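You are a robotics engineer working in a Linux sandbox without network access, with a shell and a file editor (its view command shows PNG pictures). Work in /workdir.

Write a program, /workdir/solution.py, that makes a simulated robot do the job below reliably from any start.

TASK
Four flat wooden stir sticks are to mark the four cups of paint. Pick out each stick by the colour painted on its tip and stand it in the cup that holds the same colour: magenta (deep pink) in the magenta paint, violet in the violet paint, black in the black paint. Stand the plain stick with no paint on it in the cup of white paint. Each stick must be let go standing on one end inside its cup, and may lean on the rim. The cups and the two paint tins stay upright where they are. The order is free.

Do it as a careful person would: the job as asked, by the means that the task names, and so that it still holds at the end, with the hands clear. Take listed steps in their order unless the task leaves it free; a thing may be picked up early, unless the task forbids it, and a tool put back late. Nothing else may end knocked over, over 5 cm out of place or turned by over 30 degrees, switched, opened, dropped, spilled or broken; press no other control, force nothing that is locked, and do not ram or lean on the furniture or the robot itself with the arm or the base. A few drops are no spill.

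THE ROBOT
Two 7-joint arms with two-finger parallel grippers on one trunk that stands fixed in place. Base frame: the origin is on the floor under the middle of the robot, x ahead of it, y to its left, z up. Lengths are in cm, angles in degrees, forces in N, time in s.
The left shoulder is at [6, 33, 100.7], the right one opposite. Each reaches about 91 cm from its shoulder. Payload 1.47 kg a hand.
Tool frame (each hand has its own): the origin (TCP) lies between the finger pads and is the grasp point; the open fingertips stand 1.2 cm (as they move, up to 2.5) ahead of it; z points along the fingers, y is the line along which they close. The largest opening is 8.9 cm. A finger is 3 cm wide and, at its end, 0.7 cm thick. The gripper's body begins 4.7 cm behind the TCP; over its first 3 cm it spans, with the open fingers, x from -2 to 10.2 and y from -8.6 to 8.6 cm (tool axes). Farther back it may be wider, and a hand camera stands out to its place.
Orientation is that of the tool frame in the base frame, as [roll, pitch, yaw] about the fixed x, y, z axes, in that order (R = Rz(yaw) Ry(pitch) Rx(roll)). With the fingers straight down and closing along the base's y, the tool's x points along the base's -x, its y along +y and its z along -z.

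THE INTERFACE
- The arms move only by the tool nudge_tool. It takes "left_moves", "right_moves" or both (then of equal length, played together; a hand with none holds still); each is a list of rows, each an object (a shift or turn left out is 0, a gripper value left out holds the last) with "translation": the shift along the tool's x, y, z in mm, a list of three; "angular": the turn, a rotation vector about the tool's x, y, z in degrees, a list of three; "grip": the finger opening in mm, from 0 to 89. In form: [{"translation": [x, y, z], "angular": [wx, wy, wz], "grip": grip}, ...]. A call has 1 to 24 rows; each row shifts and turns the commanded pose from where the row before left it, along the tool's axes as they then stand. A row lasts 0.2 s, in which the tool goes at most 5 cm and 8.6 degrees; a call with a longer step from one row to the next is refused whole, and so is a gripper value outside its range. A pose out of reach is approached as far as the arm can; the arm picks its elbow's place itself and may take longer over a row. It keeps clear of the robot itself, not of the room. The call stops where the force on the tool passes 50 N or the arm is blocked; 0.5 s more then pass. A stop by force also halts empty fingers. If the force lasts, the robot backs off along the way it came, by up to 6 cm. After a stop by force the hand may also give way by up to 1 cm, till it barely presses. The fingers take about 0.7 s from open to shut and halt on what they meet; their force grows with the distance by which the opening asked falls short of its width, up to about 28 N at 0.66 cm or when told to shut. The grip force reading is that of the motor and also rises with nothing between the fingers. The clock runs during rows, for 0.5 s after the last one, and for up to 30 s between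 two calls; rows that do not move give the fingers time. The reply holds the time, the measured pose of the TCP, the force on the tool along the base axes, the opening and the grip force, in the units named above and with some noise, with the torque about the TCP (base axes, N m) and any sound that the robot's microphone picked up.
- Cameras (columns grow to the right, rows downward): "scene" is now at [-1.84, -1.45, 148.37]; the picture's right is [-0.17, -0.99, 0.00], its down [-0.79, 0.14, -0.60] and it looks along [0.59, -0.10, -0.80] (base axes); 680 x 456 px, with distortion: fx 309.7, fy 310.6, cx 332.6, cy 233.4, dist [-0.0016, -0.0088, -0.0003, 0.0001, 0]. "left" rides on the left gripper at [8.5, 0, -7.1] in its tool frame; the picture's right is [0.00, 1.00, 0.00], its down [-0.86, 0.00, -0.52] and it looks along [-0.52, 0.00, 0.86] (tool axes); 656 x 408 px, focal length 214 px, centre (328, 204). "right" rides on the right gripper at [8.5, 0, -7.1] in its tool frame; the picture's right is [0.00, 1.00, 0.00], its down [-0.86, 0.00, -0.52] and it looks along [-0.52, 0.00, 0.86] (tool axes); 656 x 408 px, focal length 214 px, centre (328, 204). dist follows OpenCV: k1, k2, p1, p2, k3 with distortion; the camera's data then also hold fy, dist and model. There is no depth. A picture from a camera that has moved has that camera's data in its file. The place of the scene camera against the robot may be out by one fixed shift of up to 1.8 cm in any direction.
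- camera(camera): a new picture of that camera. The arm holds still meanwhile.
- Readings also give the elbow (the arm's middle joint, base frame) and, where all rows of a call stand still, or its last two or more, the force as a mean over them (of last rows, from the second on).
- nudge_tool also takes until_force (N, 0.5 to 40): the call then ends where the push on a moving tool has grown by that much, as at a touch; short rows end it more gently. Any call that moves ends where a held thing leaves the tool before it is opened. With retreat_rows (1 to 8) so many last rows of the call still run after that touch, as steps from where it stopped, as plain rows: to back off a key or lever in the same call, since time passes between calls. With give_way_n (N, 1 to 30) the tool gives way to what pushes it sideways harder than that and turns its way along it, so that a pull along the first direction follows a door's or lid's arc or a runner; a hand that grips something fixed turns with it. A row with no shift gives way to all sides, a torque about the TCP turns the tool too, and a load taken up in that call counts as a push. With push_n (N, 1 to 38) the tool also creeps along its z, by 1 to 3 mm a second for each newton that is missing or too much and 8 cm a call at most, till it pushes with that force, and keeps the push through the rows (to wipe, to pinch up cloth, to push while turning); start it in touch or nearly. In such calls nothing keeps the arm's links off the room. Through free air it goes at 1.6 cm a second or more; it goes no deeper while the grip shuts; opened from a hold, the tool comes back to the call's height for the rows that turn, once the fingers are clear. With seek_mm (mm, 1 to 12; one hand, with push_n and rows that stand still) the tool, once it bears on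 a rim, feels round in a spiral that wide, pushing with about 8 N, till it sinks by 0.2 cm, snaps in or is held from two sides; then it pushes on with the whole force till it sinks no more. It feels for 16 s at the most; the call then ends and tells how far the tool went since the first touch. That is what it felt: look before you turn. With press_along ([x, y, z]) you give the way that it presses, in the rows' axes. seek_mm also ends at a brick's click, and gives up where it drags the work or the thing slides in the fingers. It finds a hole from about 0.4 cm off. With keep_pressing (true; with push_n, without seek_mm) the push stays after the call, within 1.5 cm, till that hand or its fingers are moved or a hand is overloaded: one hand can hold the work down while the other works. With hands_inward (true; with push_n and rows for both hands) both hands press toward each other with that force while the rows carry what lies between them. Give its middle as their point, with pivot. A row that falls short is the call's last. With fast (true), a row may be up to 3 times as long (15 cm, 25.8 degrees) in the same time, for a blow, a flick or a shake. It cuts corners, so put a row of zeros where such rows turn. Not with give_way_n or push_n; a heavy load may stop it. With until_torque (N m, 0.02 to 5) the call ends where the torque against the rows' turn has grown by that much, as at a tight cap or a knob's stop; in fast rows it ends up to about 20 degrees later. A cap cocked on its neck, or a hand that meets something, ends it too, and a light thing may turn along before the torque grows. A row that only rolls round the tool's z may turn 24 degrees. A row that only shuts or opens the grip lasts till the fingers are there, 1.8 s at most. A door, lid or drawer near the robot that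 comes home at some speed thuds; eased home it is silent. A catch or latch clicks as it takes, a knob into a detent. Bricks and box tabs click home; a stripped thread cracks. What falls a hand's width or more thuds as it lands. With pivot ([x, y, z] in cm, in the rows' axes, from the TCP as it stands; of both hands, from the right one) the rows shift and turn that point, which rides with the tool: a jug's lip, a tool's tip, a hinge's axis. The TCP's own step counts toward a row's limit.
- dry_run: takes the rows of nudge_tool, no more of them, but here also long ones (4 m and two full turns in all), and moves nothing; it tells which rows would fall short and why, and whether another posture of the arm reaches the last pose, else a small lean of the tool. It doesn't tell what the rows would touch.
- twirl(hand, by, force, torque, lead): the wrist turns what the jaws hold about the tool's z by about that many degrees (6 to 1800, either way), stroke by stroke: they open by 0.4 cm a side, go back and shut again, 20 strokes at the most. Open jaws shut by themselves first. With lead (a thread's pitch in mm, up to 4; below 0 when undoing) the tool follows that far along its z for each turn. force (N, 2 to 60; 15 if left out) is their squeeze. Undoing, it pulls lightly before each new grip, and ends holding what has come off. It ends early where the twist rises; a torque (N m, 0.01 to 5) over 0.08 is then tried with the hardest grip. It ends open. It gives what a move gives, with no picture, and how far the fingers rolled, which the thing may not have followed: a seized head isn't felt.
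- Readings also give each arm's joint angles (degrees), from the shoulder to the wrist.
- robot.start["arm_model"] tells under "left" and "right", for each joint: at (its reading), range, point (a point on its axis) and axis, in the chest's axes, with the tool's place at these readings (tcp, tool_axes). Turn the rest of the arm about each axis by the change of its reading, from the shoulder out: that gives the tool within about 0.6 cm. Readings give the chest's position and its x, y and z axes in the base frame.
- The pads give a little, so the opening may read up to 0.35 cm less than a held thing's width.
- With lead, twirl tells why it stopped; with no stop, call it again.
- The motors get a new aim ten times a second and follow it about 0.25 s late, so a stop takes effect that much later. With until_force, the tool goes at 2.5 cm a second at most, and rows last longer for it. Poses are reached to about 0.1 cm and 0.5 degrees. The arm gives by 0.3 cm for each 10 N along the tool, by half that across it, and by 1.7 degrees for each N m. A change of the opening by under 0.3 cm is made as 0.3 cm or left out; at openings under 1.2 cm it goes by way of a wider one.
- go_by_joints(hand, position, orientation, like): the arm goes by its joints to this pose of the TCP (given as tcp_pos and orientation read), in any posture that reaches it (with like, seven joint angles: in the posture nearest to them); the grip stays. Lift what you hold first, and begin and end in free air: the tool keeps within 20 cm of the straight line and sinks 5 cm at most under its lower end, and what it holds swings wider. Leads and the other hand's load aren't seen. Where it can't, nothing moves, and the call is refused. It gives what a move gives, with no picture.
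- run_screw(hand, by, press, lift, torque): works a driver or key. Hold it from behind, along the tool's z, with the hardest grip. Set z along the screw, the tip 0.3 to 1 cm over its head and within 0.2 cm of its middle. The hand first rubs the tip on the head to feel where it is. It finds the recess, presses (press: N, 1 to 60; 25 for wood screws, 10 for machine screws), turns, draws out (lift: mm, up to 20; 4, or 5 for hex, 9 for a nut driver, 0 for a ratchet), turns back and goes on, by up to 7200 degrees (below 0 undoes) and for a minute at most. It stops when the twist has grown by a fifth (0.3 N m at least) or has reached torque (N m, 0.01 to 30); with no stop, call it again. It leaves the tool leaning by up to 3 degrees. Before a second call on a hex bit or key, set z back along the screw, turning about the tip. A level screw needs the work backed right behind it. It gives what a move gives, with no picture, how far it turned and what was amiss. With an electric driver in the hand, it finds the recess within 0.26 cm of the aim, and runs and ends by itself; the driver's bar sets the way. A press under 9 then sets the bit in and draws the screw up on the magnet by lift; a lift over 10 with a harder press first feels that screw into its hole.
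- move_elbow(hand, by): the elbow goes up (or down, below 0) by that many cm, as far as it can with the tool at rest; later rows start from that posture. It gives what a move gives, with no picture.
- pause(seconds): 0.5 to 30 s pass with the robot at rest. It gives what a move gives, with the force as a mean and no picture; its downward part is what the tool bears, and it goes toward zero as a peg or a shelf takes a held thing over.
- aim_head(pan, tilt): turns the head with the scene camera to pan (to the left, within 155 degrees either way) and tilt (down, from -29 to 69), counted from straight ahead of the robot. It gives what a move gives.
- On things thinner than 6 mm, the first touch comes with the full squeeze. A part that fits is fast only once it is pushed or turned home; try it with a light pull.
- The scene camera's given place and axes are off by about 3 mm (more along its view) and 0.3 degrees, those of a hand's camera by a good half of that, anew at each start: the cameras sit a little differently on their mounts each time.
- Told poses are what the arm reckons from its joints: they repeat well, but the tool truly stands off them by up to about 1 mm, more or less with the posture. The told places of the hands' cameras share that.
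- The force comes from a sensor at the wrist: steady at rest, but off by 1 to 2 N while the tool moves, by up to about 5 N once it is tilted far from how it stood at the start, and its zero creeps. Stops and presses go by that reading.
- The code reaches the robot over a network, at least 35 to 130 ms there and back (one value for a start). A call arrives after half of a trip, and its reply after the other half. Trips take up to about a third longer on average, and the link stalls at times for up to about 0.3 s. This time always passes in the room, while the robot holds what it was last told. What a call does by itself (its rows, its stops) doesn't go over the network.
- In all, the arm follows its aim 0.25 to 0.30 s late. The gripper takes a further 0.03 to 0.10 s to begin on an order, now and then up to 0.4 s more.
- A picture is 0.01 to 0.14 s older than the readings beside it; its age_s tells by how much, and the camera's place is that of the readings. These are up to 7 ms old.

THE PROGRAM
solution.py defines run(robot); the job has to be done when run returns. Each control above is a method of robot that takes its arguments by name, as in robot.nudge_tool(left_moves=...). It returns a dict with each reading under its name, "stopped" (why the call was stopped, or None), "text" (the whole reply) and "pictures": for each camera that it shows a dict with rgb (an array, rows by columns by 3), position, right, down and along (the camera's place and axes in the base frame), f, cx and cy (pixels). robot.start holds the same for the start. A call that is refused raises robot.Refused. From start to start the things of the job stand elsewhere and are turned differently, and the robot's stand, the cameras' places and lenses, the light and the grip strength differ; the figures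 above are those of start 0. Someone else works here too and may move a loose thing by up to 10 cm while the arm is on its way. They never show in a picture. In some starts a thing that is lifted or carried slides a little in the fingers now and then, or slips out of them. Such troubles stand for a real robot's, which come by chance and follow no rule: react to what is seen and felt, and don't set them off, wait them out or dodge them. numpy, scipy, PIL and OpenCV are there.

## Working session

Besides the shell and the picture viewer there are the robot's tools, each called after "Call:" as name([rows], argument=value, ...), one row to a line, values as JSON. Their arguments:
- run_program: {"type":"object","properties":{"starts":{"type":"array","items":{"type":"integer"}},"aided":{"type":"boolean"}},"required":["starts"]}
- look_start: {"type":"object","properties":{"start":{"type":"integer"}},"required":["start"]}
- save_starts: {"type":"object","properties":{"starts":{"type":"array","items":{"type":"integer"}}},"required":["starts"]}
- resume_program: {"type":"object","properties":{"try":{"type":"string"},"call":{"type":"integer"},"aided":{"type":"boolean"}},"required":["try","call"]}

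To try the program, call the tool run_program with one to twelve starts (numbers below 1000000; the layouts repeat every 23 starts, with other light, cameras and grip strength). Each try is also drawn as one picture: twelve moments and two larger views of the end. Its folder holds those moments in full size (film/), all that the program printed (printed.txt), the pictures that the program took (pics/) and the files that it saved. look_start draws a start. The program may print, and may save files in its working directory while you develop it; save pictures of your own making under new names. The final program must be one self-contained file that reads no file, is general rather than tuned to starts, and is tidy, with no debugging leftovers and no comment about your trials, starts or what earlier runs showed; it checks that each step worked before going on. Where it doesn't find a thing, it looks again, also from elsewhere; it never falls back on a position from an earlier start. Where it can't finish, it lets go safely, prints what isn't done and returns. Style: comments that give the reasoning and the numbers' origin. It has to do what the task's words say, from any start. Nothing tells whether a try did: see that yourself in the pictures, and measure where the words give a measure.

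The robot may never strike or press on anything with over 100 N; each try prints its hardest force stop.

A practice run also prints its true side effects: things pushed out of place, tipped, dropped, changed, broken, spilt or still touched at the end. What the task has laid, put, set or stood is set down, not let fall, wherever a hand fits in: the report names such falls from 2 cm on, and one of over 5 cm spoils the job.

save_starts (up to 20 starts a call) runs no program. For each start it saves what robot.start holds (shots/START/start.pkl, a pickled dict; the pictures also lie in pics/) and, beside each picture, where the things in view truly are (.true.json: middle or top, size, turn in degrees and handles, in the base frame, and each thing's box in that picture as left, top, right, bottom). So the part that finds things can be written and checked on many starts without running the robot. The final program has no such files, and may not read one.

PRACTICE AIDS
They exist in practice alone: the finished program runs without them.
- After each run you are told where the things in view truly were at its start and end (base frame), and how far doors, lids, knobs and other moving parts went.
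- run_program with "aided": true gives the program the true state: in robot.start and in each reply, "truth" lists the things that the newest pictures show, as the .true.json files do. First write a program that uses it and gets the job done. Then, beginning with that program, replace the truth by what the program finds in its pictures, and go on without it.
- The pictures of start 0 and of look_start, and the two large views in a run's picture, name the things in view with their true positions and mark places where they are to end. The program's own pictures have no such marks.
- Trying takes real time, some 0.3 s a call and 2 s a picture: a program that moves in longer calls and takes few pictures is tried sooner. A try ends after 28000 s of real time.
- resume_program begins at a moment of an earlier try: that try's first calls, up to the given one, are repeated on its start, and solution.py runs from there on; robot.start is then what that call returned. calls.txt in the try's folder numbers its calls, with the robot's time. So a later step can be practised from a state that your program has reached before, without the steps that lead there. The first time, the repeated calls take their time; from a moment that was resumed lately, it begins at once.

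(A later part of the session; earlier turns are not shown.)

View /workdir/runs/017_start15/film.png

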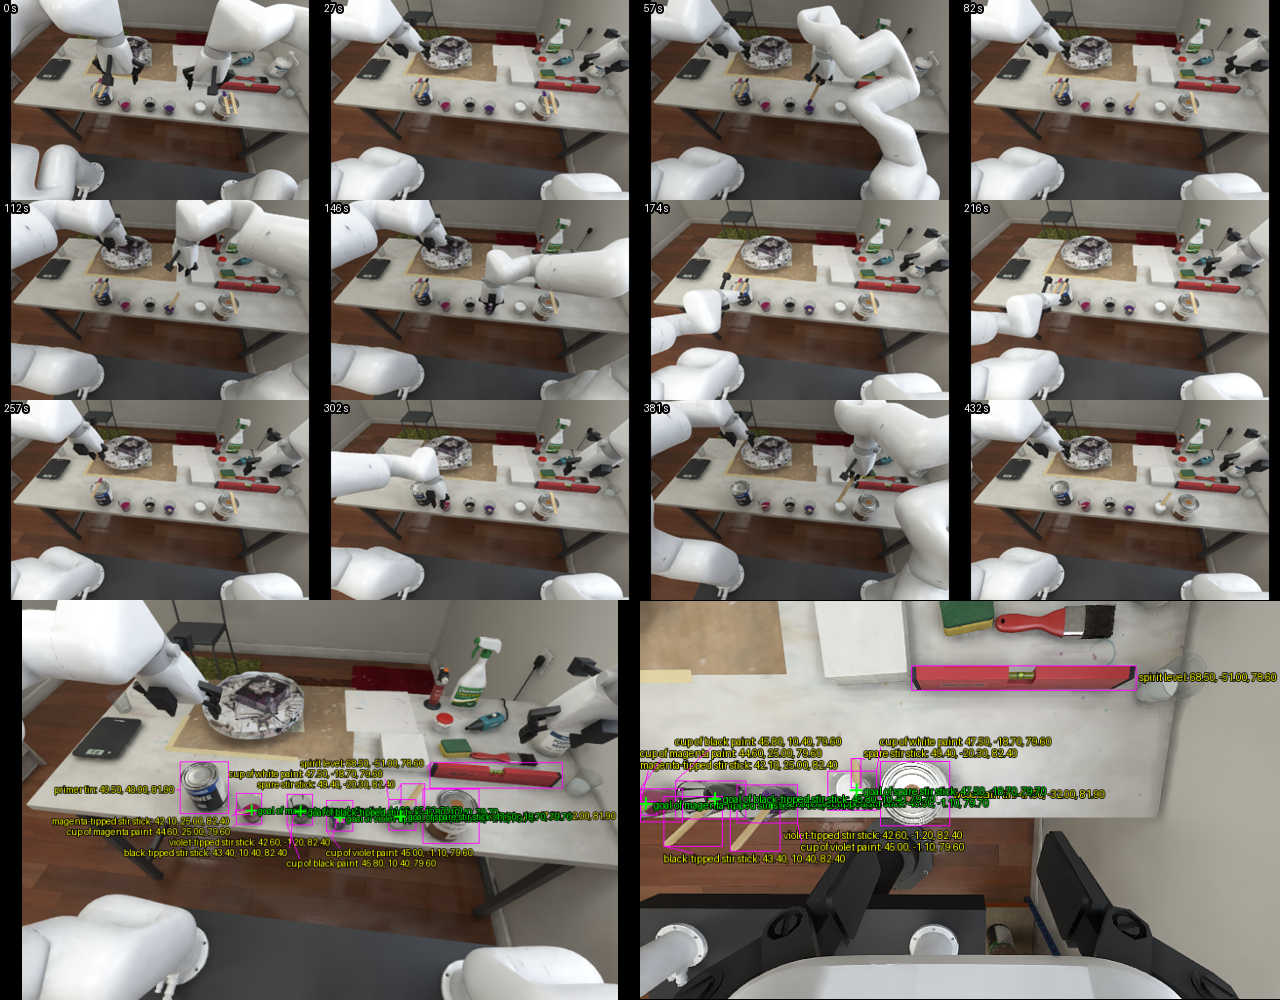

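```bash
cd /workdir; cut -c1-260 runs/017_start15/calls.txt | head -90
```

```text
1 3.5 s go_by_joints
2 7.0 s go_by_joints
3 9.0 s nudge_tool
4 9.1 s camera
5 11.1 s nudge_tool
6 11.2 s camera
7 13.4 s nudge_tool
8 13.5 s camera
9 15.7 s nudge_tool
10 15.8 s camera
11 26.7 s dry_run
12 26.9 s dry_run
13 28.1 s nudge_tool
14 29.7 s nudge_tool
15 29.8 s camera
16 36.3 s nudge_tool
17 36.4 s camera
18 38.0 s nudge_tool
19 39.9 s nudge_tool
20 41.1 s nudge_tool
21 42.5 s nudge_tool
22 44.3 s nudge_tool
23 44.5 s dry_run
24 44.6 s dry_run
25 44.6 s dry_run
26 44.7 s dry_run
27 44.8 s dry_run
28 44.9 s dry_run
29 44.9 s dry_run
30 45.0 s dry_run
31 45.0 s dry_run
32 45.1 s dry_run
33 45.2 s dry_run
34 45.2 s dry_run
35 45.3 s dry_run
36 45.4 s dry_run
37 45.5 s dry_run
38 50.5 s nudge_tool
39 50.5 s camera
40 53.8 s nudge_tool
41 53.9 s camera
42 57.1 s nudge_tool
43 57.2 s camera
44 60.7 s nudge_tool
45 66.2 s nudge_tool
46 69.5 s nudge_tool
47 70.3 s nudge_tool
48 72.9 s nudge_tool
49 72.9 s camera
50 74.0 s nudge_tool
51 75.4 s nudge_tool
52 77.0 s nudge_tool
53 77.8 s nudge_tool
54 82.1 s go_by_joints
55 83.3 s nudge_tool
56 86.7 s nudge_tool
57 86.8 s camera
58 89.6 s nudge_tool
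59 89.6 s camera
60 91.5 s nudge_tool
61 91.5 s camera
62 93.8 s nudge_tool
63 93.8 s camera
64 105.7 s dry_run
65 106.0 s dry_run
66 107.2 s nudge_tool
67 112.0 s nudge_tool
68 112.1 s camera
69 118.5 s nudge_tool
70 118.5 s camera
71 120.0 s nudge_tool
72 121.6 s nudge_tool
73 122.6 s nudge_tool
74 123.8 s nudge_tool
75 125.7 s nudge_tool
76 125.9 s dry_run
77 130.5 s nudge_tool
78 130.6 s camera
79 134.1 s nudge_tool
80 134.2 s camera
81 137.3 s nudge_tool
82 137.4 s camera
83 141.0 s nudge_tool
84 146.4 s nudge_tool
85 148.6 s nudge_tool
86 149.4 s nudge_tool
87 152.1 s nudge_tool
88 152.1 s camera
89 153.2 s nudge_tool
90 154.6 s nudge_tool
```

View /workdir/runs/017_start19/film.png

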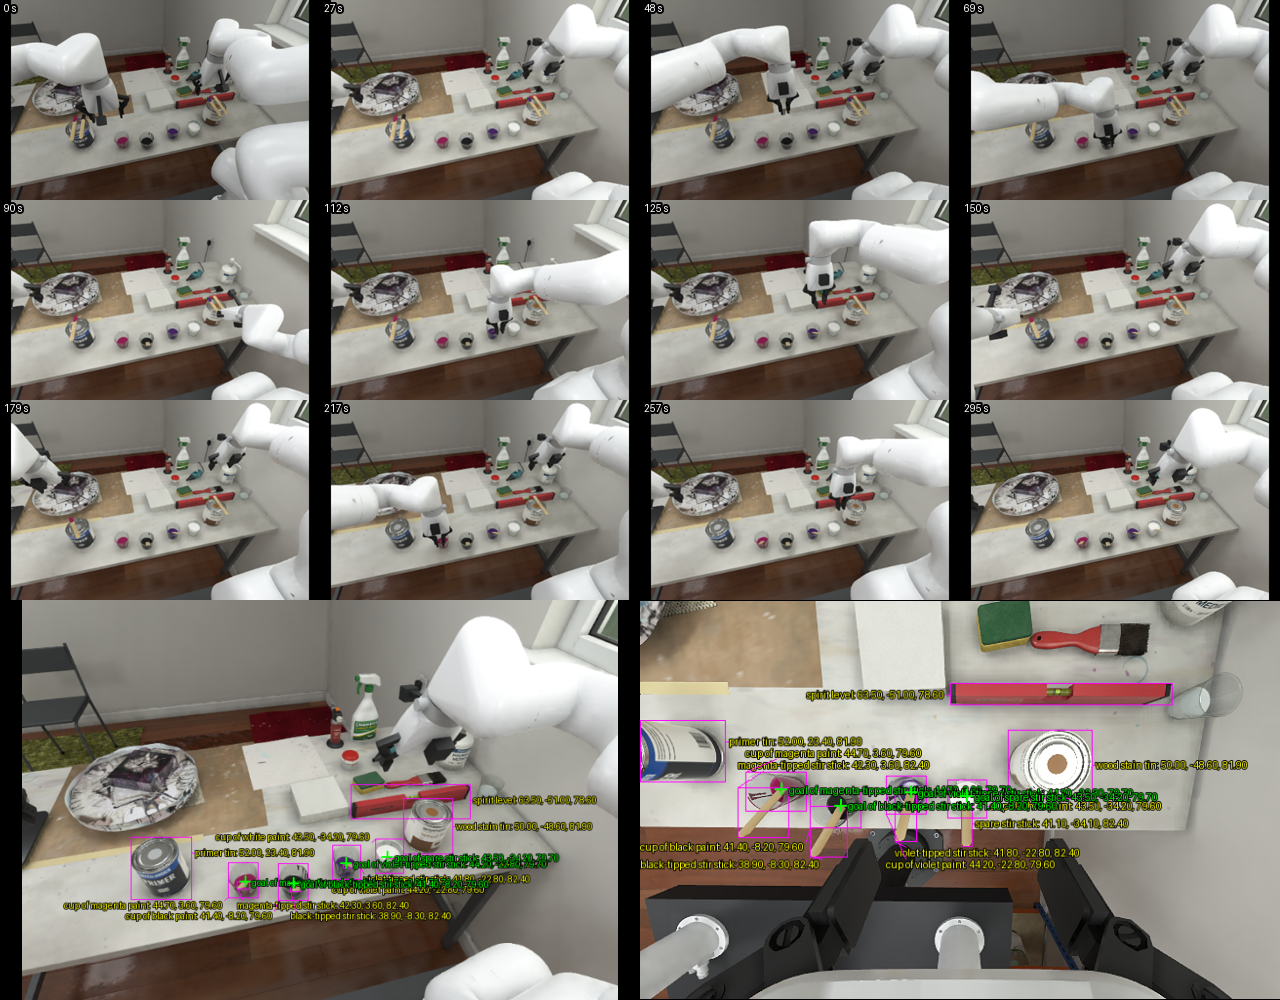

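View /workdir/runs/017_start22/film.png

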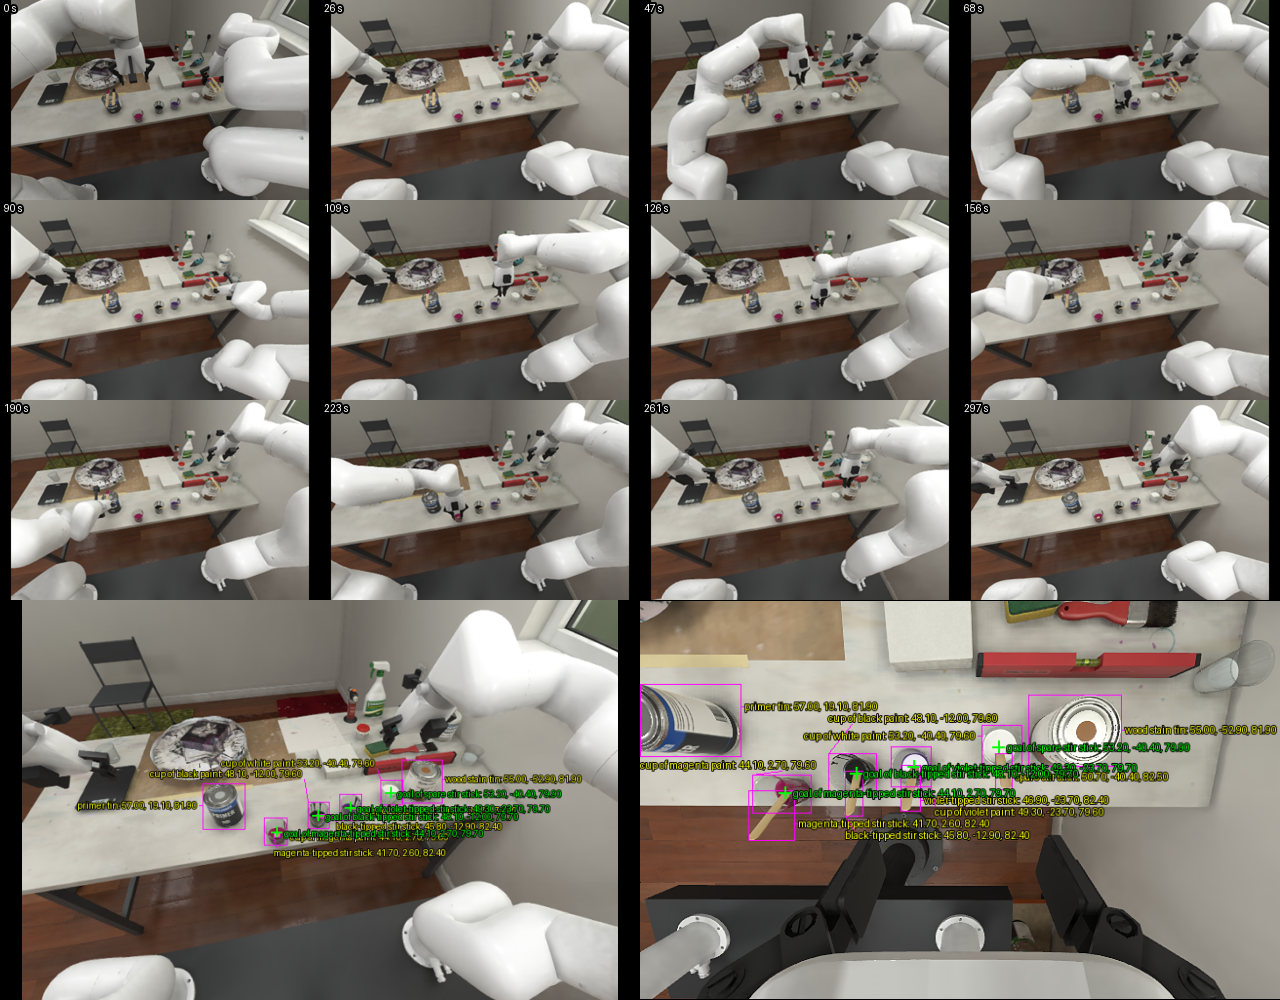

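```bash
cd /workdir; cat solution.py | sed -n 1,420p
```

```text
"""Stand four stir sticks in the cups of paint that match their tips.

A stick is pinched by its edges near one end, with the fingers slanted against
it.  Tipping the hand then points the stick down at nearly the lean in which it
rests in a cup, so that it can be set on the cup's floor and let go there.
Everything is measured with the hand cameras, and again just before each touch.

Lengths are in cm, angles in degrees, forces in N, all in the base frame.
"""
from dataclasses import dataclass, replace
from itertools import cycle, product

import cv2
import numpy as np
from scipy.spatial.transform import Rotation

# Sizes of the things.  Their places, and the table's height, are measured.
STICK_LENGTH, STICK_WIDTH, STICK_THICKNESS = 15.0, 1.8, 0.2
TIN_RADIUS, TIN_HEIGHT = 5.4, 11.8
CUP_HEIGHT, CUP_RIM_RADIUS, CUP_FOOT_RADIUS = 7.1, 3.5, 2.5
CUP_FLOOR = 0.4                     # inner floor above the table
PAINTS = ("magenta", "violet", "black", "white")    # "white" also names the plain stick

# A stick rests with its foot against one wall and its face on the opposite rim, which
# makes 38 degrees from upright.  It is set down 0.5 cm short of both, so as not to shove
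# the light cup, and has only that little way to settle.
REST_LEAN, REST_FOOT = 38.0, 2.15
SET_LEAN, SET_FOOT = 32.5, 1.65

AREA_LOW, AREA_HIGH = (28.0, -70.0), (78.0, 56.0)   # where the arms can work
# A stick in plain view scores CLEAR or more (up to 0.9), and a partly hidden one LIKELY.
# Clutter can reach 0.5, so a new find has to do better than a stick that is only confirmed.
LIKELY, NEW_FIND, CLEAR = 0.5, 0.56, 0.69

# The gripper, in tool axes.
FINGER_TIP = 2.47                   # nearly shut fingers end this far ahead of the TCP
FINGER_HALF = 1.5                   # half a finger's breadth
FULLY_OPEN = 8.9
UP = np.array([0.0, 0.0, 1.0])


class Trouble(Exception):
    """A step didn't work out: the hand withdraws, and the job looks again."""


def unit(v):
    return v / np.linalg.norm(v, axis=-1, keepdims=True)


def heading(angle):
    return np.array([np.cos(np.radians(angle)), np.sin(np.radians(angle)), 0.0])


def bearing(v):
    return float(np.degrees(np.arctan2(v[1], v[0])))


def wrap(angle):
    return (angle + 180.0) % 360.0 - 180.0


def gripper_boxes(opening):
    """Boxes (low corner, high corner) round the hand, in tool axes."""
    boxes = [((-13.0, -13.0, -31.0), (13.0, 13.0, -19.0)),  # wrist, whichever way it is bent
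             ((-3.8, -5.0, -19.0), (3.8, 5.0, -8.0)),       # body
             ((2.0, -2.3, -11.0), (10.2, 2.3, -4.7)),       # camera
             ((-2.0, -5.0, -8.0), (2.0, 5.0, -4.7))]        # palm
    # The fingers swing on 5.5 cm links, so the tips draw back as they open.
    tip = FINGER_TIP - 5.5 + np.sqrt(5.5 ** 2 - (opening / 2 - 0.9) ** 2)
    # A finger thickens in steps from its 0.7 cm tip to its linkage.
    for thickness, front, back in ((4.1, 5.0, 11.0), (2.6, 3.6, 5.0), (1.4, 1.6, 3.6), (0.75, 0.0, 1.6)):
        for side in (-1, 1):
            inner, outer = side * opening / 2, side * (opening / 2 + thickness)
            boxes.append(((-FINGER_HALF, min(inner, outer), tip - back),
                          (FINGER_HALF, max(inner, outer), tip - front)))
    return np.array(boxes)


def corners(box):
    return np.array(list(product(*zip(*box))))


# ---------------------------------------------------------------- pictures

# Colours are kept as (brightness, red - green, yellow - blue).  Things differ from the
# table in hue far more than in brightness, so the two hue parts count 2.5-fold.
HUE_GAIN = 2.5
OPPONENT = np.array([[1 / 3, 1 / 3, 1 / 3], [HUE_GAIN, -HUE_GAIN, 0],
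                     [HUE_GAIN / 2, HUE_GAIN / 2, -HUE_GAIN]], np.float32)


def ramp(values, low, high):
    return np.clip((values - low) / (high - low), 0, 1)


class View:
    """A hand camera's picture, as layers that can be sampled at points of the room.

    colour: scaled so that the pale table top reads (1, 0, 0).
    tint:   the same, but hardly changed by shade or overexposure.
    wood:   1 for bare wood, 0 for the table, metal, paint and the brown floor.
    """

    def __init__(self, picture, tcp, rotation, opening):
        self.origin = np.array(picture["position"], float)
        self.axes = np.array([picture["right"], picture["down"], picture["along"]], float)
        self.focal = float(picture["f"])
        self.centre = np.array([picture["cx"], picture["cy"]], float) - 0.5   # OpenCV's pixel middles
        rgb = picture["rgb"].astype(np.float32)

        # The hand's own fingers and palm hide the lower middle of the picture.
        free = np.ones(rgb.shape[:2], np.float32)
        for box in gripper_boxes(opening)[3:]:
            ahead = np.maximum(corners(box), (-np.inf, -np.inf, -6.5))      # the rest is behind the lens
            pixels = self.project(tcp + ahead @ rotation.T)
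            cv2.fillConvexPoly(free, cv2.convexHull(np.round(pixels).astype(np.int32)), 0.0)
        self.free = cv2.erode(free, np.ones((5, 5)), borderValue=0)

        # The table is the largest pale, colourless thing in any of these views.
        pixels = rgb[::3, ::3][self.free[::3, ::3] > 0]
        brightness = pixels.mean(1)
        pale = (np.ptp(pixels, axis=1) < 0.25 * pixels.max(1)) & (brightness >= np.percentile(brightness, 60))
        white = np.median(pixels[pale] if pale.any() else pixels, axis=0)
        balanced = np.minimum(rgb / white, 255 / white.max())               # burnt-out patches stay white
        self.colour = cv2.GaussianBlur(balanced @ OPPONENT.T, (0, 0), 0.6)

        light = self.colour[..., 0] + 0.08                                  # keeps grain in the dark small
        red, yellow = (self.colour[..., k] / light for k in (1, 2))
        # Where red and green run into the sensor's limit, as little as 40 % of the hue is left.
        gain = 1 + 1.5 * ramp(cv2.GaussianBlur(rgb[..., :2].mean(2), (0, 0), 0.6), 235, 252)
        self.tint = np.dstack([np.log(light) / 2, gain * red, gain * yellow])
        # Wood reads about (0.4, 0.8) in red and yellow.  Only glare takes it down to a third
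        # of that, whereas black paint in warm light is as yellow as that third.
        least = 0.3 - 0.2 * ramp(light, 0.5, 0.8)
        self.wood = (ramp(gain * yellow - least, 0, 0.18) * ramp(yellow, 1.35, 1.1)
                     * ramp(red - np.maximum(yellow, 0.6), 0, -0.25) * ramp(light, 0.15, 0.25))

    def project(self, points):
        local = (points - self.origin) @ self.axes.T
        return self.centre + self.focal * local[..., :2] / np.maximum(local[..., 2:], 0.5)

    def at(self, points, *layers):
        """These layers' values at the points, and whether the view is free there."""
        pixels = np.clip(self.project(points), -9, 9999).reshape(-1, 2).astype(np.float32)
        rows = np.concatenate([pixels, np.zeros((-len(pixels) % 1024, 2), np.float32)]).reshape(-1, 1024, 2)
        *values, free = (cv2.remap(layer, rows, None, cv2.INTER_LINEAR).reshape(-1, *layer.shape[2:])[:len(pixels)]
                         .reshape(*points.shape[:-1], *layer.shape[2:]) for layer in (*layers, self.free))
        return *values, free > 0.99


def plane_grid(low, high, z, cell, pad=0):
    """Points of a level plane, with `pad` more cells all round; rows run along x, columns along y."""
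    ticks = [low[k] + cell * np.arange(-pad, round((high[k] - low[k]) / cell) + 1 + pad) for k in (0, 1)]
    x, y = np.meshgrid(*ticks, indexing="ij")
    return np.dstack([x, y, np.full_like(x, z)])


def peaks(score, radius, least):
    """Indices of a map's maxima that reach `least`, best first and `radius` cells apart."""
    score, found = score.copy(), []
    while score.max() >= least:
        row, column = np.unravel_index(score.argmax(), score.shape)
        score[max(row - radius, 0):row + radius + 1, max(column - radius, 0):column + radius + 1] = -np.inf
        found.append((row, column))
    return found


def paint_at(views, points):
    """The paint that covers a third of these points in some view, else "white".

    A lamp's glare whitens any paint but never darkens one, so one view is proof.
    """
    best, share = "white", 1 / 3
    for view in views:
        colour, free = view.at(points, view.colour)
        light, red, yellow = np.moveaxis(colour, -1, 0)
        # Out of the glare they read (0.45, 1.2, 0), (0.4, 0.35, -0.6) and (0.2, 0, 0).
        for paint, match in (("magenta", (red > 0.5) & (np.abs(yellow) < 0.25)),
                             ("violet", (red > 0.12) & (yellow < -0.35)),
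                             ("black", (light < 0.45) & (np.hypot(red, yellow) < 0.15))):
            if np.mean(match & free) > share:
                best, share = paint, np.mean(match & free)
    return best


def table_height(views):
    """The level at which the views agree best: the table carries most of the pattern."""
    def agreement(z, cell):
        grid = plane_grid(AREA_LOW, AREA_HIGH, z, cell)
        slopes = []
        for view in views:
            colour, free = view.at(grid, view.colour)
            # The views stand side by side, so only change along y tells of height.
            slope = np.gradient(cv2.GaussianBlur(colour, (0, 0), 0.3 / cell), cell, axis=1)
            free = cv2.erode(free.astype(np.float32), np.ones((int(2 / cell),) * 2))
            slopes.append(free[..., None] * slope / (np.linalg.norm(slope, axis=2, keepdims=True) + 0.05))
        return (sum(slopes) ** 2).sum() / sum((slope ** 2).sum() for slope in slopes)

    rough = max(np.arange(60.0, 92.0), key=lambda z: agreement(z, 0.4))
    fine = max(rough + np.arange(-1, 1.01, 0.2), key=lambda z: agreement(z, 0.25))
    return fine - 0.25                  # flat things that lie on the table raise the result


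# ---------------------------------------------------------------- cups and tins

@dataclass
class Vessel:
    """A cup or a tin."""
    foot: np.ndarray                # middle of its base, on the table
    radius: float
    height: float
    paint: str = None
    level: float = None             # of the paint, above the table

    def offset(self, points):
        """Level distance of points from the axis."""
        return np.linalg.norm(points[..., :2] - self.foot[:2], axis=-1)

    def distance(self, points):
        """Distance of points from the cylinder round it, below 0 inside."""
        out, over = self.offset(points) - self.radius, points[..., 2] - self.foot[2] - self.height
        return np.hypot(np.maximum(out, 0), np.maximum(over, 0)) + np.minimum(np.maximum(out, over), 0)

    def outline(self):
        """Points on that cylinder's top and wall."""
        rings = [(share * self.radius, self.height) for share in (0.3, 0.55, 0.8)]
        rings += [(self.radius, height) for height in np.arange(self.height, 0, -1.5)]
        ways = np.array([heading(angle) for angle in range(0, 360, 6)])
        return np.vstack([self.foot + radius * ways + height * UP for radius, height in rings])


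def edges(view, grid, cell):
    """Weight (0 to 1), direction and visibility of the edges that a view shows on a plane.

    Faint edges (clear plastic, white paint on a pale table) count almost as much as strong
    ones, and glare that turns a dark surface bright doesn't change them.
    """
    colour, free = view.at(grid, view.colour)
    pixel = abs(grid[0, 0, 2] - view.origin[2]) / view.focal / cell     # its size in cells
    colour = cv2.GaussianBlur(colour * np.float32([1, 0.4, 0.4]), (0, 0), max(0.5, 0.6 * pixel))
    dx, dy = np.gradient(colour, axis=(0, 1))
    xx, yy, xy = (dx * dx).sum(2), (dy * dy).sum(2), (dx * dy).sum(2)
    strength = np.sqrt(xx + yy) + 1e-6
    window = np.ones((2 * round(max(1.0, 1.5 * pixel)) + 1,) * 2)
    # A crest stands above the strength beside it; a smooth patch of glare has none.
    beside = cv2.erode(strength, np.ones((len(window) + 2,) * 2))
    crest = (strength / cv2.dilate(strength, window)) ** 2 * (1 - beside / strength)
    grain = 0.015 / max(pixel, 0.7)     # slope that camera grain alone gives
    free = cv2.erode(free.astype(np.float32), window)
    return free * crest * strength / (strength + grain), np.arctan2(2 * xy, xx - yy) / 2, free


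def ring_score(views, low, high, z, radii, cell):
    """For each place on a plane, how much of a ring round it shows edges that run along it."""
    pad = int(np.ceil(radii[-1] / cell)) + 2
    grid = plane_grid(low, high, z, cell, pad)
    dx, dy = np.mgrid[-pad:pad + 1, -pad:pad + 1].astype(np.float32)
    radius, angle = np.hypot(dx, dy) * cell, np.arctan2(dy, dx)
    ring = np.maximum(0, 1 - np.abs(radius - np.clip(radius, radii[0], radii[-1])) / max(cell, 0.12))
    ring = (ring / ring.sum()).astype(np.float32)
    fields = [edges(view, grid, cell) for view in views]
    # Four harmonics add up to a test that passes edges within about 15 degrees of the ring.
    found = sum(cv2.filter2D(sum(weight * wave(k * turn) for weight, turn, _ in fields), -1, ring * wave(k * angle))
                for k in (2, 4, 6, 8) for wave in (np.cos, np.sin)) / 4
    # A blocked view doesn't spoil the others, but a single glimpse is not enough.
    seen = np.maximum(cv2.filter2D(sum(free for *_, free in fields), -1, ring), 0.75 * min(len(views), 2))
    return (found / seen)[pad:-pad, pad:-pad], grid[pad:-pad, pad:-pad]


def find_cups(views, table, low=AREA_LOW, high=AREA_HIGH, levels=np.arange(1.5, 6.6, 0.5), cell=0.2):
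    """Cups, best first: a rim with the edge of the paint at one of these levels below it."""
    rim, grid = ring_score(views, low, high, table + CUP_HEIGHT, [CUP_RIM_RADIUS], cell)
    radii = np.interp(levels, [0, CUP_HEIGHT], [CUP_FOOT_RADIUS, CUP_RIM_RADIUS]) - 0.12    # inside the wall
    discs = np.array([ring_score(views, low, high, table + level, [radius], cell)[0]
                      for level, radius in zip(levels, radii)])
    cups = []
    for index in peaks(rim + discs.max(0), round(6 / cell), 0.24):      # clutter scores up to 0.2, cups 0.4 to 0.7
        foot, level = np.append(grid[index][:2], table), levels[discs.argmax(0)[index]]
        paint = paint_at(views, plane_grid(foot - 1.6, foot + 1.6, table + level, 0.3))
        cups.append(Vessel(foot, CUP_RIM_RADIUS, CUP_HEIGHT, paint, level))
    return cups


def find_tins(views, table):
    """The two tins, by the grooves round their lids."""
    # The lid lies a little under the rim, and the table's height may be 0.4 cm off.
    scores, grids = zip(*(ring_score(views, AREA_LOW, AREA_HIGH, table + TIN_HEIGHT + dz, [3.6, TIN_RADIUS], 0.2)
                          for dz in (-0.9, -0.45, 0.0)))
    score = np.max(scores, 0)
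    return [Vessel(np.append(grids[0][index][:2], table), TIN_RADIUS, TIN_HEIGHT)
            for index in peaks(score, 50, 0.055)[:2]]       # clutter scores about 0.03, lids 0.08 or more


# ---------------------------------------------------------------- sticks

@dataclass
class Stick:
    centre: np.ndarray
    along: np.ndarray               # toward the painted tip
    across: np.ndarray
    paint: str = None
    score: float = 0.0

    def at(self, length, width=0.0):
        """Points on the stick, counted from its middle."""
        return self.centre + np.multiply.outer(length, self.along) + np.multiply.outer(width, self.across)

    def distance(self, points):
        local = (points - self.centre) @ np.array([self.along, self.across, np.cross(self.along, self.across)]).T
        half = np.array([STICK_LENGTH, STICK_WIDTH, STICK_THICKNESS]) / 2
        return np.linalg.norm(np.maximum(np.abs(local) - half, 0), axis=-1)

    def outline(self):
        lengths = np.linspace(-0.5, 0.5, 38) * STICK_LENGTH
        return np.vstack([self.at(lengths, side * STICK_WIDTH / 2) for side in (-1, 0, 1)])

    def levelled(self):
        """One that slopes by under 6 degrees lies flat; the rest is measuring error."""
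        if abs(self.along[2]) > 0.1:
            return self
        way = bearing(self.along)
        return replace(self, along=heading(way), across=heading(way + 90))

    def stands_in(self, cup):
        """Its lower end is on the cup's floor and its upper end stands out above the rim."""
        low, high = sorted(self.at(np.array([-0.5, 0.5]) * STICK_LENGTH), key=lambda end: end[2])
        return cup.offset(low) < cup.radius and low[2] < cup.foot[2] + 2 and high[2] > cup.foot[2] + cup.height + 2

    def moved(self, rotation, shift):
        return replace(self, centre=rotation @ self.centre + shift,
                       along=rotation @ self.along, across=rotation @ self.across)


def hidden(view, points, vessels):
    """Whether points lie in a cup or behind a tin."""
    result = np.zeros(points.shape[:-1], bool)
    for vessel in vessels:
        depth = vessel.foot[2] + vessel.height - 0.7 - points[..., 2]
        if vessel.paint:
            result |= (depth > 0) & (vessel.offset(points) < vessel.radius)
        else:
            sight = view.origin - points
            nearest = ((vessel.foot - points) * sight)[..., :2].sum(-1) / ((sight[..., :2] ** 2).sum(-1) + 1e-6)
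            share = np.clip(nearest, 0, np.maximum(depth / sight[..., 2], 0))
            result |= (depth > 0) & (vessel.offset(points + share[..., None] * sight) < vessel.radius)
    return result


def stick_score(views, vessels, paint, centre, along, across, gap):
    """How well each of many poses (rows of the arrays) fits a stick in the views, 0 to 1.

    Pairs of probes straddle its outline, `gap` to either side.  A pair scores if the two
    differ and the inner one is wood or, at the tip, has the tip's one colour.
    With `paint` None, that tip may be painted or plain.
    """
    half = STICK_LENGTH / 2
    # The ends are rounded, and the paint reaches 3 to 4.3 cm up from the tip.
    stations = np.array([*np.linspace(-6.4, 2.9, 8), 5.2, 6.4, -half, half])
    bare = (stations < 4) | (paint == "white")
    side = np.abs(stations) < half
    weight = np.where(side, 1.0, 2.5)       # the ends alone fix the lengthwise place
    # Probe order: station, side of the stick, inner or outer.
    lengths = stations[:, None, None] + (np.sign(stations) * ~side)[:, None, None] * [[-gap, gap], [-gap, gap]]
    widths = np.where(side[:, None], STICK_WIDTH / 2 + np.array([-gap, gap]), 0.15)[:, None] * [[-1], [1]]
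    probes = (centre[:, None, None, None] + lengths[..., None] * along[:, None, None, None]
              + widths[..., None] * across[:, None, None, None]).astype(np.float32)
    total = seen = 0
    for view in views:
        tint, wood, free = view.at(probes, view.tint, view.wood)
        inner, outer, wood = tint[..., 0, :], tint[..., 1, :], wood[..., 0]
        contrast = np.linalg.norm(inner - outer, axis=-1)
        like_tip = ramp(np.linalg.norm(inner - inner[:, -3:-2].mean(2, keepdims=True), axis=-1), 0.7, 0.25)
        own = np.where(bare[:, None], wood, like_tip * (1 - wood if paint else 1))
        visible = free.all((2, 3)) & ~hidden(view, probes[:, :, 0, 0], vessels)
        total = total + visible * (own * contrast / (contrast + 0.15)).min(2)
        seen = seen + visible
    # A geometric mean over the stations, so that a missing end or tip costs dearly.  A pose
    # that is mostly out of sight must not win on the little that shows.
    weight = weight * np.minimum(seen / min(len(views), 2), 1)
    mean = np.exp((weight * np.log(total / np.maximum(seen, 1) + 0.05)).sum(1) / (weight.sum(1) + 1e-6))
    return mean * np.interp(weight.sum(1), [0, 6.5, 15], [0, 0.85, 1])


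def fit_stick(views, vessels, stick, spread, pivot=0.0):
    """Improve a pose by rounds of random trials that close in on the best ones.

    spread: how far it may be off along, across and square to its face (cm), and in its
    swing and tilt (degrees) about the point `pivot` cm from its middle.
    """
    axes = np.array([stick.along, stick.across, np.cross(stick.along, stick.across)])

    def poses(trials):
        steps = trials * spread
        turn = (Rotation.from_rotvec(np.radians(steps[:, 3:4]) * axes[2])
                * Rotation.from_rotvec(np.radians(steps[:, 4:5]) * axes[1]))
        along = turn.apply(stick.along)
        return stick.at(pivot) + steps[:, :3] @ axes - pivot * along, along, turn.apply(stick.across)

    # The probes begin a quarter of the width from the outline and end 1.3 pixels from it.
    pixel = min(np.linalg.norm(stick.centre - view.origin) / view.focal for view in views)
    random = np.random.default_rng(0)
    mean, covariance = np.zeros(5), np.eye(5)
    for gap in np.geomspace(STICK_WIDTH / 4, 1.3 * pixel, 6)[[0, 0, 1, 2, 3, 4, 5, 5]]:
        trials = random.multivariate_normal(mean, covariance, 600)
        score = stick_score(views, vessels, stick.paint, *poses(trials), gap) - 0.004 * (trials ** 2).sum(1)
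        best = trials[np.argsort(-score)[:30]]
        mean, covariance = best.mean(0), 1.5 * np.cov(best.T) + 1e-5 * np.eye(5)
    # One gap for all final scores, so that near and far views can share their thresholds.
    pose = poses(mean[None])
    return Stick(*(part[0] for part in pose), stick.paint, stick_score(views, vessels, stick.paint, *pose, 0.4)[0])


def best_pose(views, vessels, centre, along):
    """The best of many poses in which the stick's width is level."""
    across = unit(np.cross(UP, along))
    best = np.argmax(stick_score(views, vessels, None, centre, along, across, STICK_WIDTH / 4))
    return Stick(centre[best], along[best], across[best])


def stick_in_cup(views, vessels, cup):
```

```bash
cd /workdir; sed -n 420,760p solution.py
```

```text
def stick_in_cup(views, vessels, cup):
    """The best fit for a stick that stands in this cup and leans on its rim."""
    ways = np.array([heading(angle) for angle in range(0, 360, 5)])
    feet = cup.foot + CUP_FLOOR * UP + REST_FOOT * ways
    down = [np.sin(lean) * ways - np.cos(lean) * UP for lean in np.radians(REST_LEAN + np.array([-4, 0, 4]))]
    rough = best_pose(views, vessels, np.vstack([feet - STICK_LENGTH / 2 * d for d in down]), np.vstack(down))
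    return fit_stick(views, vessels, rough, (0.4, 0.4, 0.4, 5, 3))


def supported(centre, along, table, vessels):
    """Which poses bear on the table or a vessel on both sides of their middle, clear of the tins."""
    points = centre[:, None] + np.linspace(-0.5, 0.5, 15)[:, None] * STICK_LENGTH * along[:, None]
    slack = 0.9                         # twice the error of a height seen from the survey
    touch, sunk = points[..., 2] < table + slack, points[..., 2] < table - slack
    for vessel in vessels:
        gap = vessel.distance(points)
        touch |= gap < slack
        sunk |= (gap < -slack) & (vessel.paint is None)
    return touch[:, :8].any(1) & touch[:, 7:].any(1) & ~sunk.any(1)


def wooden_bars(view, z):
    """Strips of wood with none beside them, as (strength, point, direction) on a plane."""
    cell = 0.25
    grid = plane_grid(AREA_LOW, AREA_HIGH, z, cell)
    wood = np.multiply(*view.at(grid, view.wood))
    dx, dy = np.mgrid[-16:17, -16:17] * cell
    ways = [heading(angle) for angle in range(0, 180, 5)]
    scores = []
    for way in ways:
        length, width = dx * way[0] + dy * way[1], dy * way[0] - dx * way[1]
        strips = [np.float32((np.abs(length) < 3) * np.maximum(0, 0.7 - np.abs(width - at))) for at in (0, -1.7, 1.7)]
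        middle, *flanks = (cv2.filter2D(wood, -1, strip / strip.sum()) for strip in strips)
        scores.append(middle - 0.5 * sum(flanks) - 0.25 * np.maximum(*flanks))
    score, which = np.max(scores, 0), np.argmax(scores, 0)
    return [(score[index], grid[index], ways[which[index]]) for index in peaks(score, 14, 0.45)]


def stick_on_bar(views, table, vessels, view, point, way):
    """The best fit for a stick that shows as this bar in one of the views, if there is any.

    The bar fixes the plane through the lens that holds the stick.  All heights of its two
    ends are tried, both ways round, and each part of the wood as the bar's middle.
    """
    heights = table + np.arange(0.1, STICK_LENGTH - 1, TIN_HEIGHT / 14)     # meets the tins' lids too
    bare, tip, middle, sign = (part.ravel() for part in np.meshgrid(heights, heights, np.arange(-5, 5.1, 0.5), (-1, 1)))
    sight, rise = point - view.origin, (tip - bare) / STICK_LENGTH
    upward = -unit(sight - (sight @ way) * way)
    climb = np.clip(rise / upward[2], -1, 1)
    along = np.outer(sign * np.sqrt(1 - climb ** 2), way) + np.outer(climb, upward)
    on_bar = view.origin + np.outer(((bare + tip) / 2 + middle * rise - view.origin[2]) / sight[2], sight)
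    centre = on_bar - middle[:, None] * along
    possible = supported(centre, along, table, vessels)
    if not possible.any():
        return None
    rough = best_pose(views, vessels, centre[possible], along[possible])
    return fit_stick(views, vessels, rough, (0.7, 0.5, 0.5, 4, 3))


def named(views, vessels, stick):
    """The stick with the paint that its tip shows, or None where that can't be told."""
    tip = stick.at(np.linspace(5.2, 6.9, 8))
    paint = paint_at(views, tip)
    if paint == "white":
        bare = [np.mean(np.multiply(*view.at(tip, view.wood)) * ~hidden(view, tip, vessels)) for view in views]
        paint = "white" if max(bare) > 0.7 else None
    return replace(stick, paint=paint)


def find_sticks(views, table, vessels, known):
    """Sticks that stand, lie or lean anywhere in the views, apart from the known ones; best first."""
    # A standing stick's tip is under the paint, so its colour stays open.
    fits = [stick_in_cup(views, vessels, cup) for cup in vessels if cup.paint]
    bars = [(*bar, view) for view in views for bar in wooden_bars(view, table + TIN_HEIGHT / 2)]
    for _, point, way, view in sorted(bars, key=lambda bar: -bar[0])[:80]:
        ray = view.origin + np.outer(np.linspace(0.5, 1.5, 100), point - view.origin)
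        explained = [*known, *(stick for stick in fits if stick.score > CLEAR)]
        if all(stick.distance(ray).min() > 0.5 for stick in explained):
            if stick := stick_on_bar(views, table, vessels, view, point, way):
                fits.append(named(views, vessels, stick))
    found = []
    for stick in sorted(fits, key=lambda stick: -stick.score):
        middle = stick.at(np.array([-3, 0, 3]))
        if (stick.score > NEW_FIND and supported(stick.centre[None], stick.along[None], table, vessels)[0]
                and all(np.median(other.distance(middle)) > 0.8 for other in (*known, *found))):
            found.append(stick)
    return found


# ---------------------------------------------------------------- the arms

@dataclass
class Pose:
    """A pose of the hand in which the fingers close along a level line."""
    tcp: np.ndarray
    azimuth: float                  # the way that the camera's side of the hand faces
    pitch: float                    # of the fingers below that way; 90 is straight down

    @property
    def rotation(self):
        cos, sin = np.cos(np.radians(self.pitch)), np.sin(np.radians(self.pitch))
        way = heading(self.azimuth)
        return np.column_stack([sin * way + cos * UP, heading(self.azimuth - 90), cos * way - sin * UP])

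    def shifted(self, shift):
        return replace(self, tcp=self.tcp + shift)

    def at_height(self, z):
        return self.shifted((z - self.tcp[2]) * UP)


class Arm:
    # Elbow up and the last joint in the middle of its range, for a hand that faces ahead.
    EASY_JOINTS = [10, -30, -5, 135, -5, 60, 5]

    def __init__(self, robot, hand):
        self.robot, self.hand, self.readings = robot, hand, robot.start
        self.side = 1 if hand == "left" else -1
        self.shoulder = (np.array(robot.start["chest position"])
                         + np.array(robot.start["arm_model"][hand]["point"][0]) @ np.array(robot.start["chest axes"]))

    @property
    def tcp(self):
        return np.array(self.readings[f"{self.hand}_tcp_pos"], float)

    @property
    def rotation(self):
        return Rotation.from_euler("xyz", self.readings[f"{self.hand}_orientation"], degrees=True).as_matrix()

    @property
    def opening(self):
        return self.readings[f"{self.hand}_width"]

    @property
    def pose(self):
        x, y, _ = self.rotation.T
        azimuth = bearing(y) + 90
        return Pose(self.tcp, azimuth, np.degrees(np.arctan2(x @ heading(azimuth), x[2])))

    def has_stick(self):
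        return abs(self.opening - STICK_WIDTH) < 0.4       # the pads give by up to 0.35 cm

    def rows(self, poses, step, turn):
        """Rows that lead from where the hand is through these poses."""
        def unwound(pose):
            # The wrist's stop lies where the camera faces the shoulder: never turn through that.
            outward = bearing(pose.tcp - self.shoulder)
            return np.array([*pose.tcp, outward + wrap(pose.azimuth - outward), pose.pitch])

        rows, tcp, rotation = [], self.tcp, self.rotation
        stops = [unwound(pose) for pose in (self.pose, *poses)]
        for start, end in zip(stops, stops[1:]):
            count = np.ceil(max(np.linalg.norm((end - start)[:3]) / step, np.linalg.norm((end - start)[3:]) / turn, 1))
            for values in np.linspace(start, end, int(count) + 1)[1:]:
                pose = Pose(values[:3], *values[3:])
                angular = Rotation.from_matrix(rotation.T @ pose.rotation).as_rotvec(degrees=True)
                rows.append({"translation": (10 * (pose.tcp - tcp) @ rotation).tolist(), "angular": angular.tolist()})
                tcp, rotation = pose.tcp, pose.rotation
        return rows

    def reaches(self, *poses):
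        for pose in poses:
            # By the arm's model the wrist lies 24.6 cm behind the TCP and 7.6 cm aside, and
            # gets 65 cm from the shoulder.  This spares the question for hopeless poses.
            x, y, z = (pose.tcp - self.shoulder) @ pose.rotation - (0, 0, 24.6)
            if np.hypot(np.hypot(x, y) - 7.6, z) > 64:
                return False
        try:
            reply = self.robot.dry_run(**{f"{self.hand}_moves": self.rows(poses, 15, 25)})
        except self.robot.Refused:
            return False
        return "every row is in reach" in reply["text"]

    def move(self, pose, step=3.5, touch=None):
        """Go straight to a pose, `step` cm a row.  With `touch` (N), stop at a touch and say so."""
        guard = {"until_force": touch} if touch else {}
        rows = self.rows([pose], step, 7.0)
        for first in range(0, len(rows), 24):
            self.readings = self.robot.nudge_tool(**{f"{self.hand}_moves": rows[first:first + 24]}, **guard)
            stopped = self.readings["stopped"]
            if stopped and touch and "as much as was asked" in stopped:
                return True
            if stopped:
                raise Trouble(stopped)
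        if np.linalg.norm(self.tcp - pose.tcp) > 1.0:
            raise Trouble(f"the {self.hand} hand fell short of its aim")
        return False

    def feel_way(self, pose):
        """Go to a pose among the things.  3 N lies just above the force reading's error in motion."""
        if self.move(pose, 0.8, touch=3.0):
            raise Trouble(f"the {self.hand} hand met something on its way")

    def set_down(self, pose):
        """Creep down toward a pose until the held stick bears on something.

        Half a millimetre a row keeps the reading steady enough to feel 1 N.  That is still
        close to its noise, so a touch counts only when it comes twice at the same height.
        """
        heights = [np.inf]
        while self.move(pose, 0.05, touch=1.0):
            if abs(self.tcp[2] - heights[-1]) < 0.2 or len(heights) > 5:
                return
            heights.append(self.tcp[2])
            self.move(self.pose.shifted(0.4 * UP))

    def settle_at(self, pose):
        """Go to a pose high above the table, and bring the joints into their easy posture."""
        orientation = Rotation.from_matrix(pose.rotation).as_euler("xyz", degrees=True)
        try:
            self.readings = self.robot.go_by_joints(hand=self.hand, position=pose.tcp.tolist(),
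                                                    orientation=orientation.tolist(), like=self.EASY_JOINTS)
        except self.robot.Refused:
            self.move(pose)
        if self.readings["stopped"]:
            raise Trouble(self.readings["stopped"])

    def grip(self, opening):
        self.readings = self.robot.nudge_tool(**{f"{self.hand}_moves": [{"grip": 10 * opening}]})
        if self.opening < opening - 0.5:
            raise Trouble(f"the {self.hand} hand didn't open")

    def look(self):
        picture = self.robot.camera(camera=self.hand)["pictures"][self.hand]
        return View(picture, self.tcp, self.rotation, self.opening)


def clearance(pose, opening, table, things, lifts):
    """The least room round the hand at these heights over a pose.

    The bulkier a part, the less exact its box, so more room is asked for it.
    """
    boxes = gripper_boxes(opening)
    allowance = np.array([1.0, 1.0, 1.0, 1.0, 0.4, 0.4, 0.2, 0.2, 0.0, 0.0, 0.0, 0.0])
    points = np.vstack([thing.outline() for thing in things])
    points = points[np.linalg.norm(points - pose.tcp, axis=1) < 30]
    lowest = np.array([(corners(box) @ pose.rotation[2]).min() for box in boxes])
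    room = (pose.tcp[2] + min(lifts) + lowest - table - allowance).min()
    for lift in lifts:
        local = ((points - pose.tcp - lift * UP) @ pose.rotation)[:, None]
        gaps = np.linalg.norm(local - np.clip(local, boxes[:, 0], boxes[:, 1]), axis=2) - allowance
        room = gaps.min(initial=room)
    return room


@dataclass
class Grasp:
    """A pinch on a stick's edges, with one corner of the fingertips level with its underside."""
    end: int                        # -1 is the bare end, +1 the painted one
    slant: float                    # between the fingers and the stick
    inset: float                    # of that corner from the end
    deep: bool
    opening: float

    def pose(self, stick):
        # Where the end is free below, the upper corner goes to the stick and the whole pad holds
        # it.  Else the lower corner stands on what the stick lies on: a flat fingertip would ride
        # over the 2 mm edge.
        corner = np.array([FINGER_HALF if self.deep else -FINGER_HALF, 0, FINGER_TIP])
        forward = -self.end * stick.along
        pose = Pose(stick.at(self.end * (STICK_LENGTH / 2 - self.inset)) - STICK_THICKNESS / 2 * UP,
                    bearing(forward), self.slant - np.degrees(np.arcsin(forward[2])))
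        return pose.shifted(-pose.rotation @ corner)

    def held(self, stick):
        """The stick in tool axes, once it is in the fingers."""
        pose = self.pose(stick)
        return stick.moved(pose.rotation.T, -pose.tcp @ pose.rotation)

    def cost(self, stick):
        """Best: the whole pad, a clean end, a slant at which the camera sees the far end well."""
        on_paint = self.end > 0 and stick.paint != "white"
        return (4 * (not self.deep) + 3 * on_paint
                + abs(self.slant - 46) / 10 + abs(self.inset - 2) / 2 - self.opening)


# The sticks lie 2.2 cm apart: opened to 3.3 cm, a 0.7 cm finger goes down the middle of that gap.
OPENINGS = (3.3, 2.6)
GRASPS = [Grasp(end, slant, 1.8, True, opening) for end, slant, opening in product((-1, 1), (46, 50, 56), OPENINGS)]
GRASPS += [Grasp(end, slant, inset, False, opening)
           for end, slant, inset, opening in product((-1, 1), (50, 58, 66, 74), (2.0, 3.0, 4.0, 5.0), OPENINGS)]


def setting_pose(held, cup, azimuth):
    """The pose in which the held stick's free end stands on the cup's floor."""
    down = held.along * np.sign(held.along @ held.centre)
    pose = Pose(np.zeros(3), azimuth, np.degrees(np.arctan2(down[0], down[2])) + 90 - SET_LEAN)
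    foot = cup.foot + CUP_FLOOR * UP + SET_FOOT * heading(bearing(pose.rotation @ down))
    return pose.shifted(foot - pose.rotation @ (held.centre + STICK_LENGTH / 2 * down))


# ---------------------------------------------------------------- the job

# The hands look down from this far out from the robot's middle, two places each; at that
# height their pictures overlap and cover the whole area.
LOOKOUTS = {"left": (32.0, 8.0), "right": (-40.0, -15.0)}
LOOKOUT_X, LOOKOUT_Z, LOOKOUT_PITCH = 47.0, 112.0, 68.0
LOOKOUT_SHIFTS = ((0, 0, 0), (8, -7, -2), (-3, 7, 0), (13, 3, -3))     # to look again from elsewhere
# A held stick hangs up to 16 cm under the TCP, and tins and standing sticks are 12.2 cm tall.
CARRY = 29.5
# From this far beyond its place the camera sees the stick's tip beside the cup, not on paint
# of its own colour.
STAND_OFF = 6.0
# Heights found from the lookouts may be 1.1 cm off, and the held stick's foot by 0.5 cm more.
DOUBT = 1.6
TRIES = 6


class Job:
    def __init__(self, robot):
        self.robot = robot
        self.arms = [Arm(robot, "left"), Arm(robot, "right")]
        self.table, self.views = None, []
        self.tins, self.cups, self.sticks = [], {}, {}
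        self.shifts = cycle(LOOKOUT_SHIFTS)
        self.decoys = []            # other things that look like a stick
        self.placed = set()         # paints whose stick was set down and seen to stand
        self.arm = None             # the arm at work
        self.held = None            # the stick in its hand, in tool axes
        self.source = None          # the pose in which it was picked up

    @property
    def vessels(self):
        return [*self.tins, *self.cups.values()]

    def things_but(self, paint):
        return [*self.vessels, *(stick for name, stick in self.sticks.items() if name != paint)]

    def missing(self):
        in_hand = self.held.paint if self.held else None
        return [paint for paint in PAINTS if paint not in self.sticks and paint != in_hand]

    # ------------------------------------------------------------ looking

    def lookout(self, arm, index=0, shift=(0, 0, 0)):
        return Pose(np.array([LOOKOUT_X, LOOKOUTS[arm.hand][index], LOOKOUT_Z]) + shift, 0.0, LOOKOUT_PITCH)

    def survey(self):
        """Look over the table, each time from other places, until nothing is missing."""
        first = self.table is None
        if first:
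```

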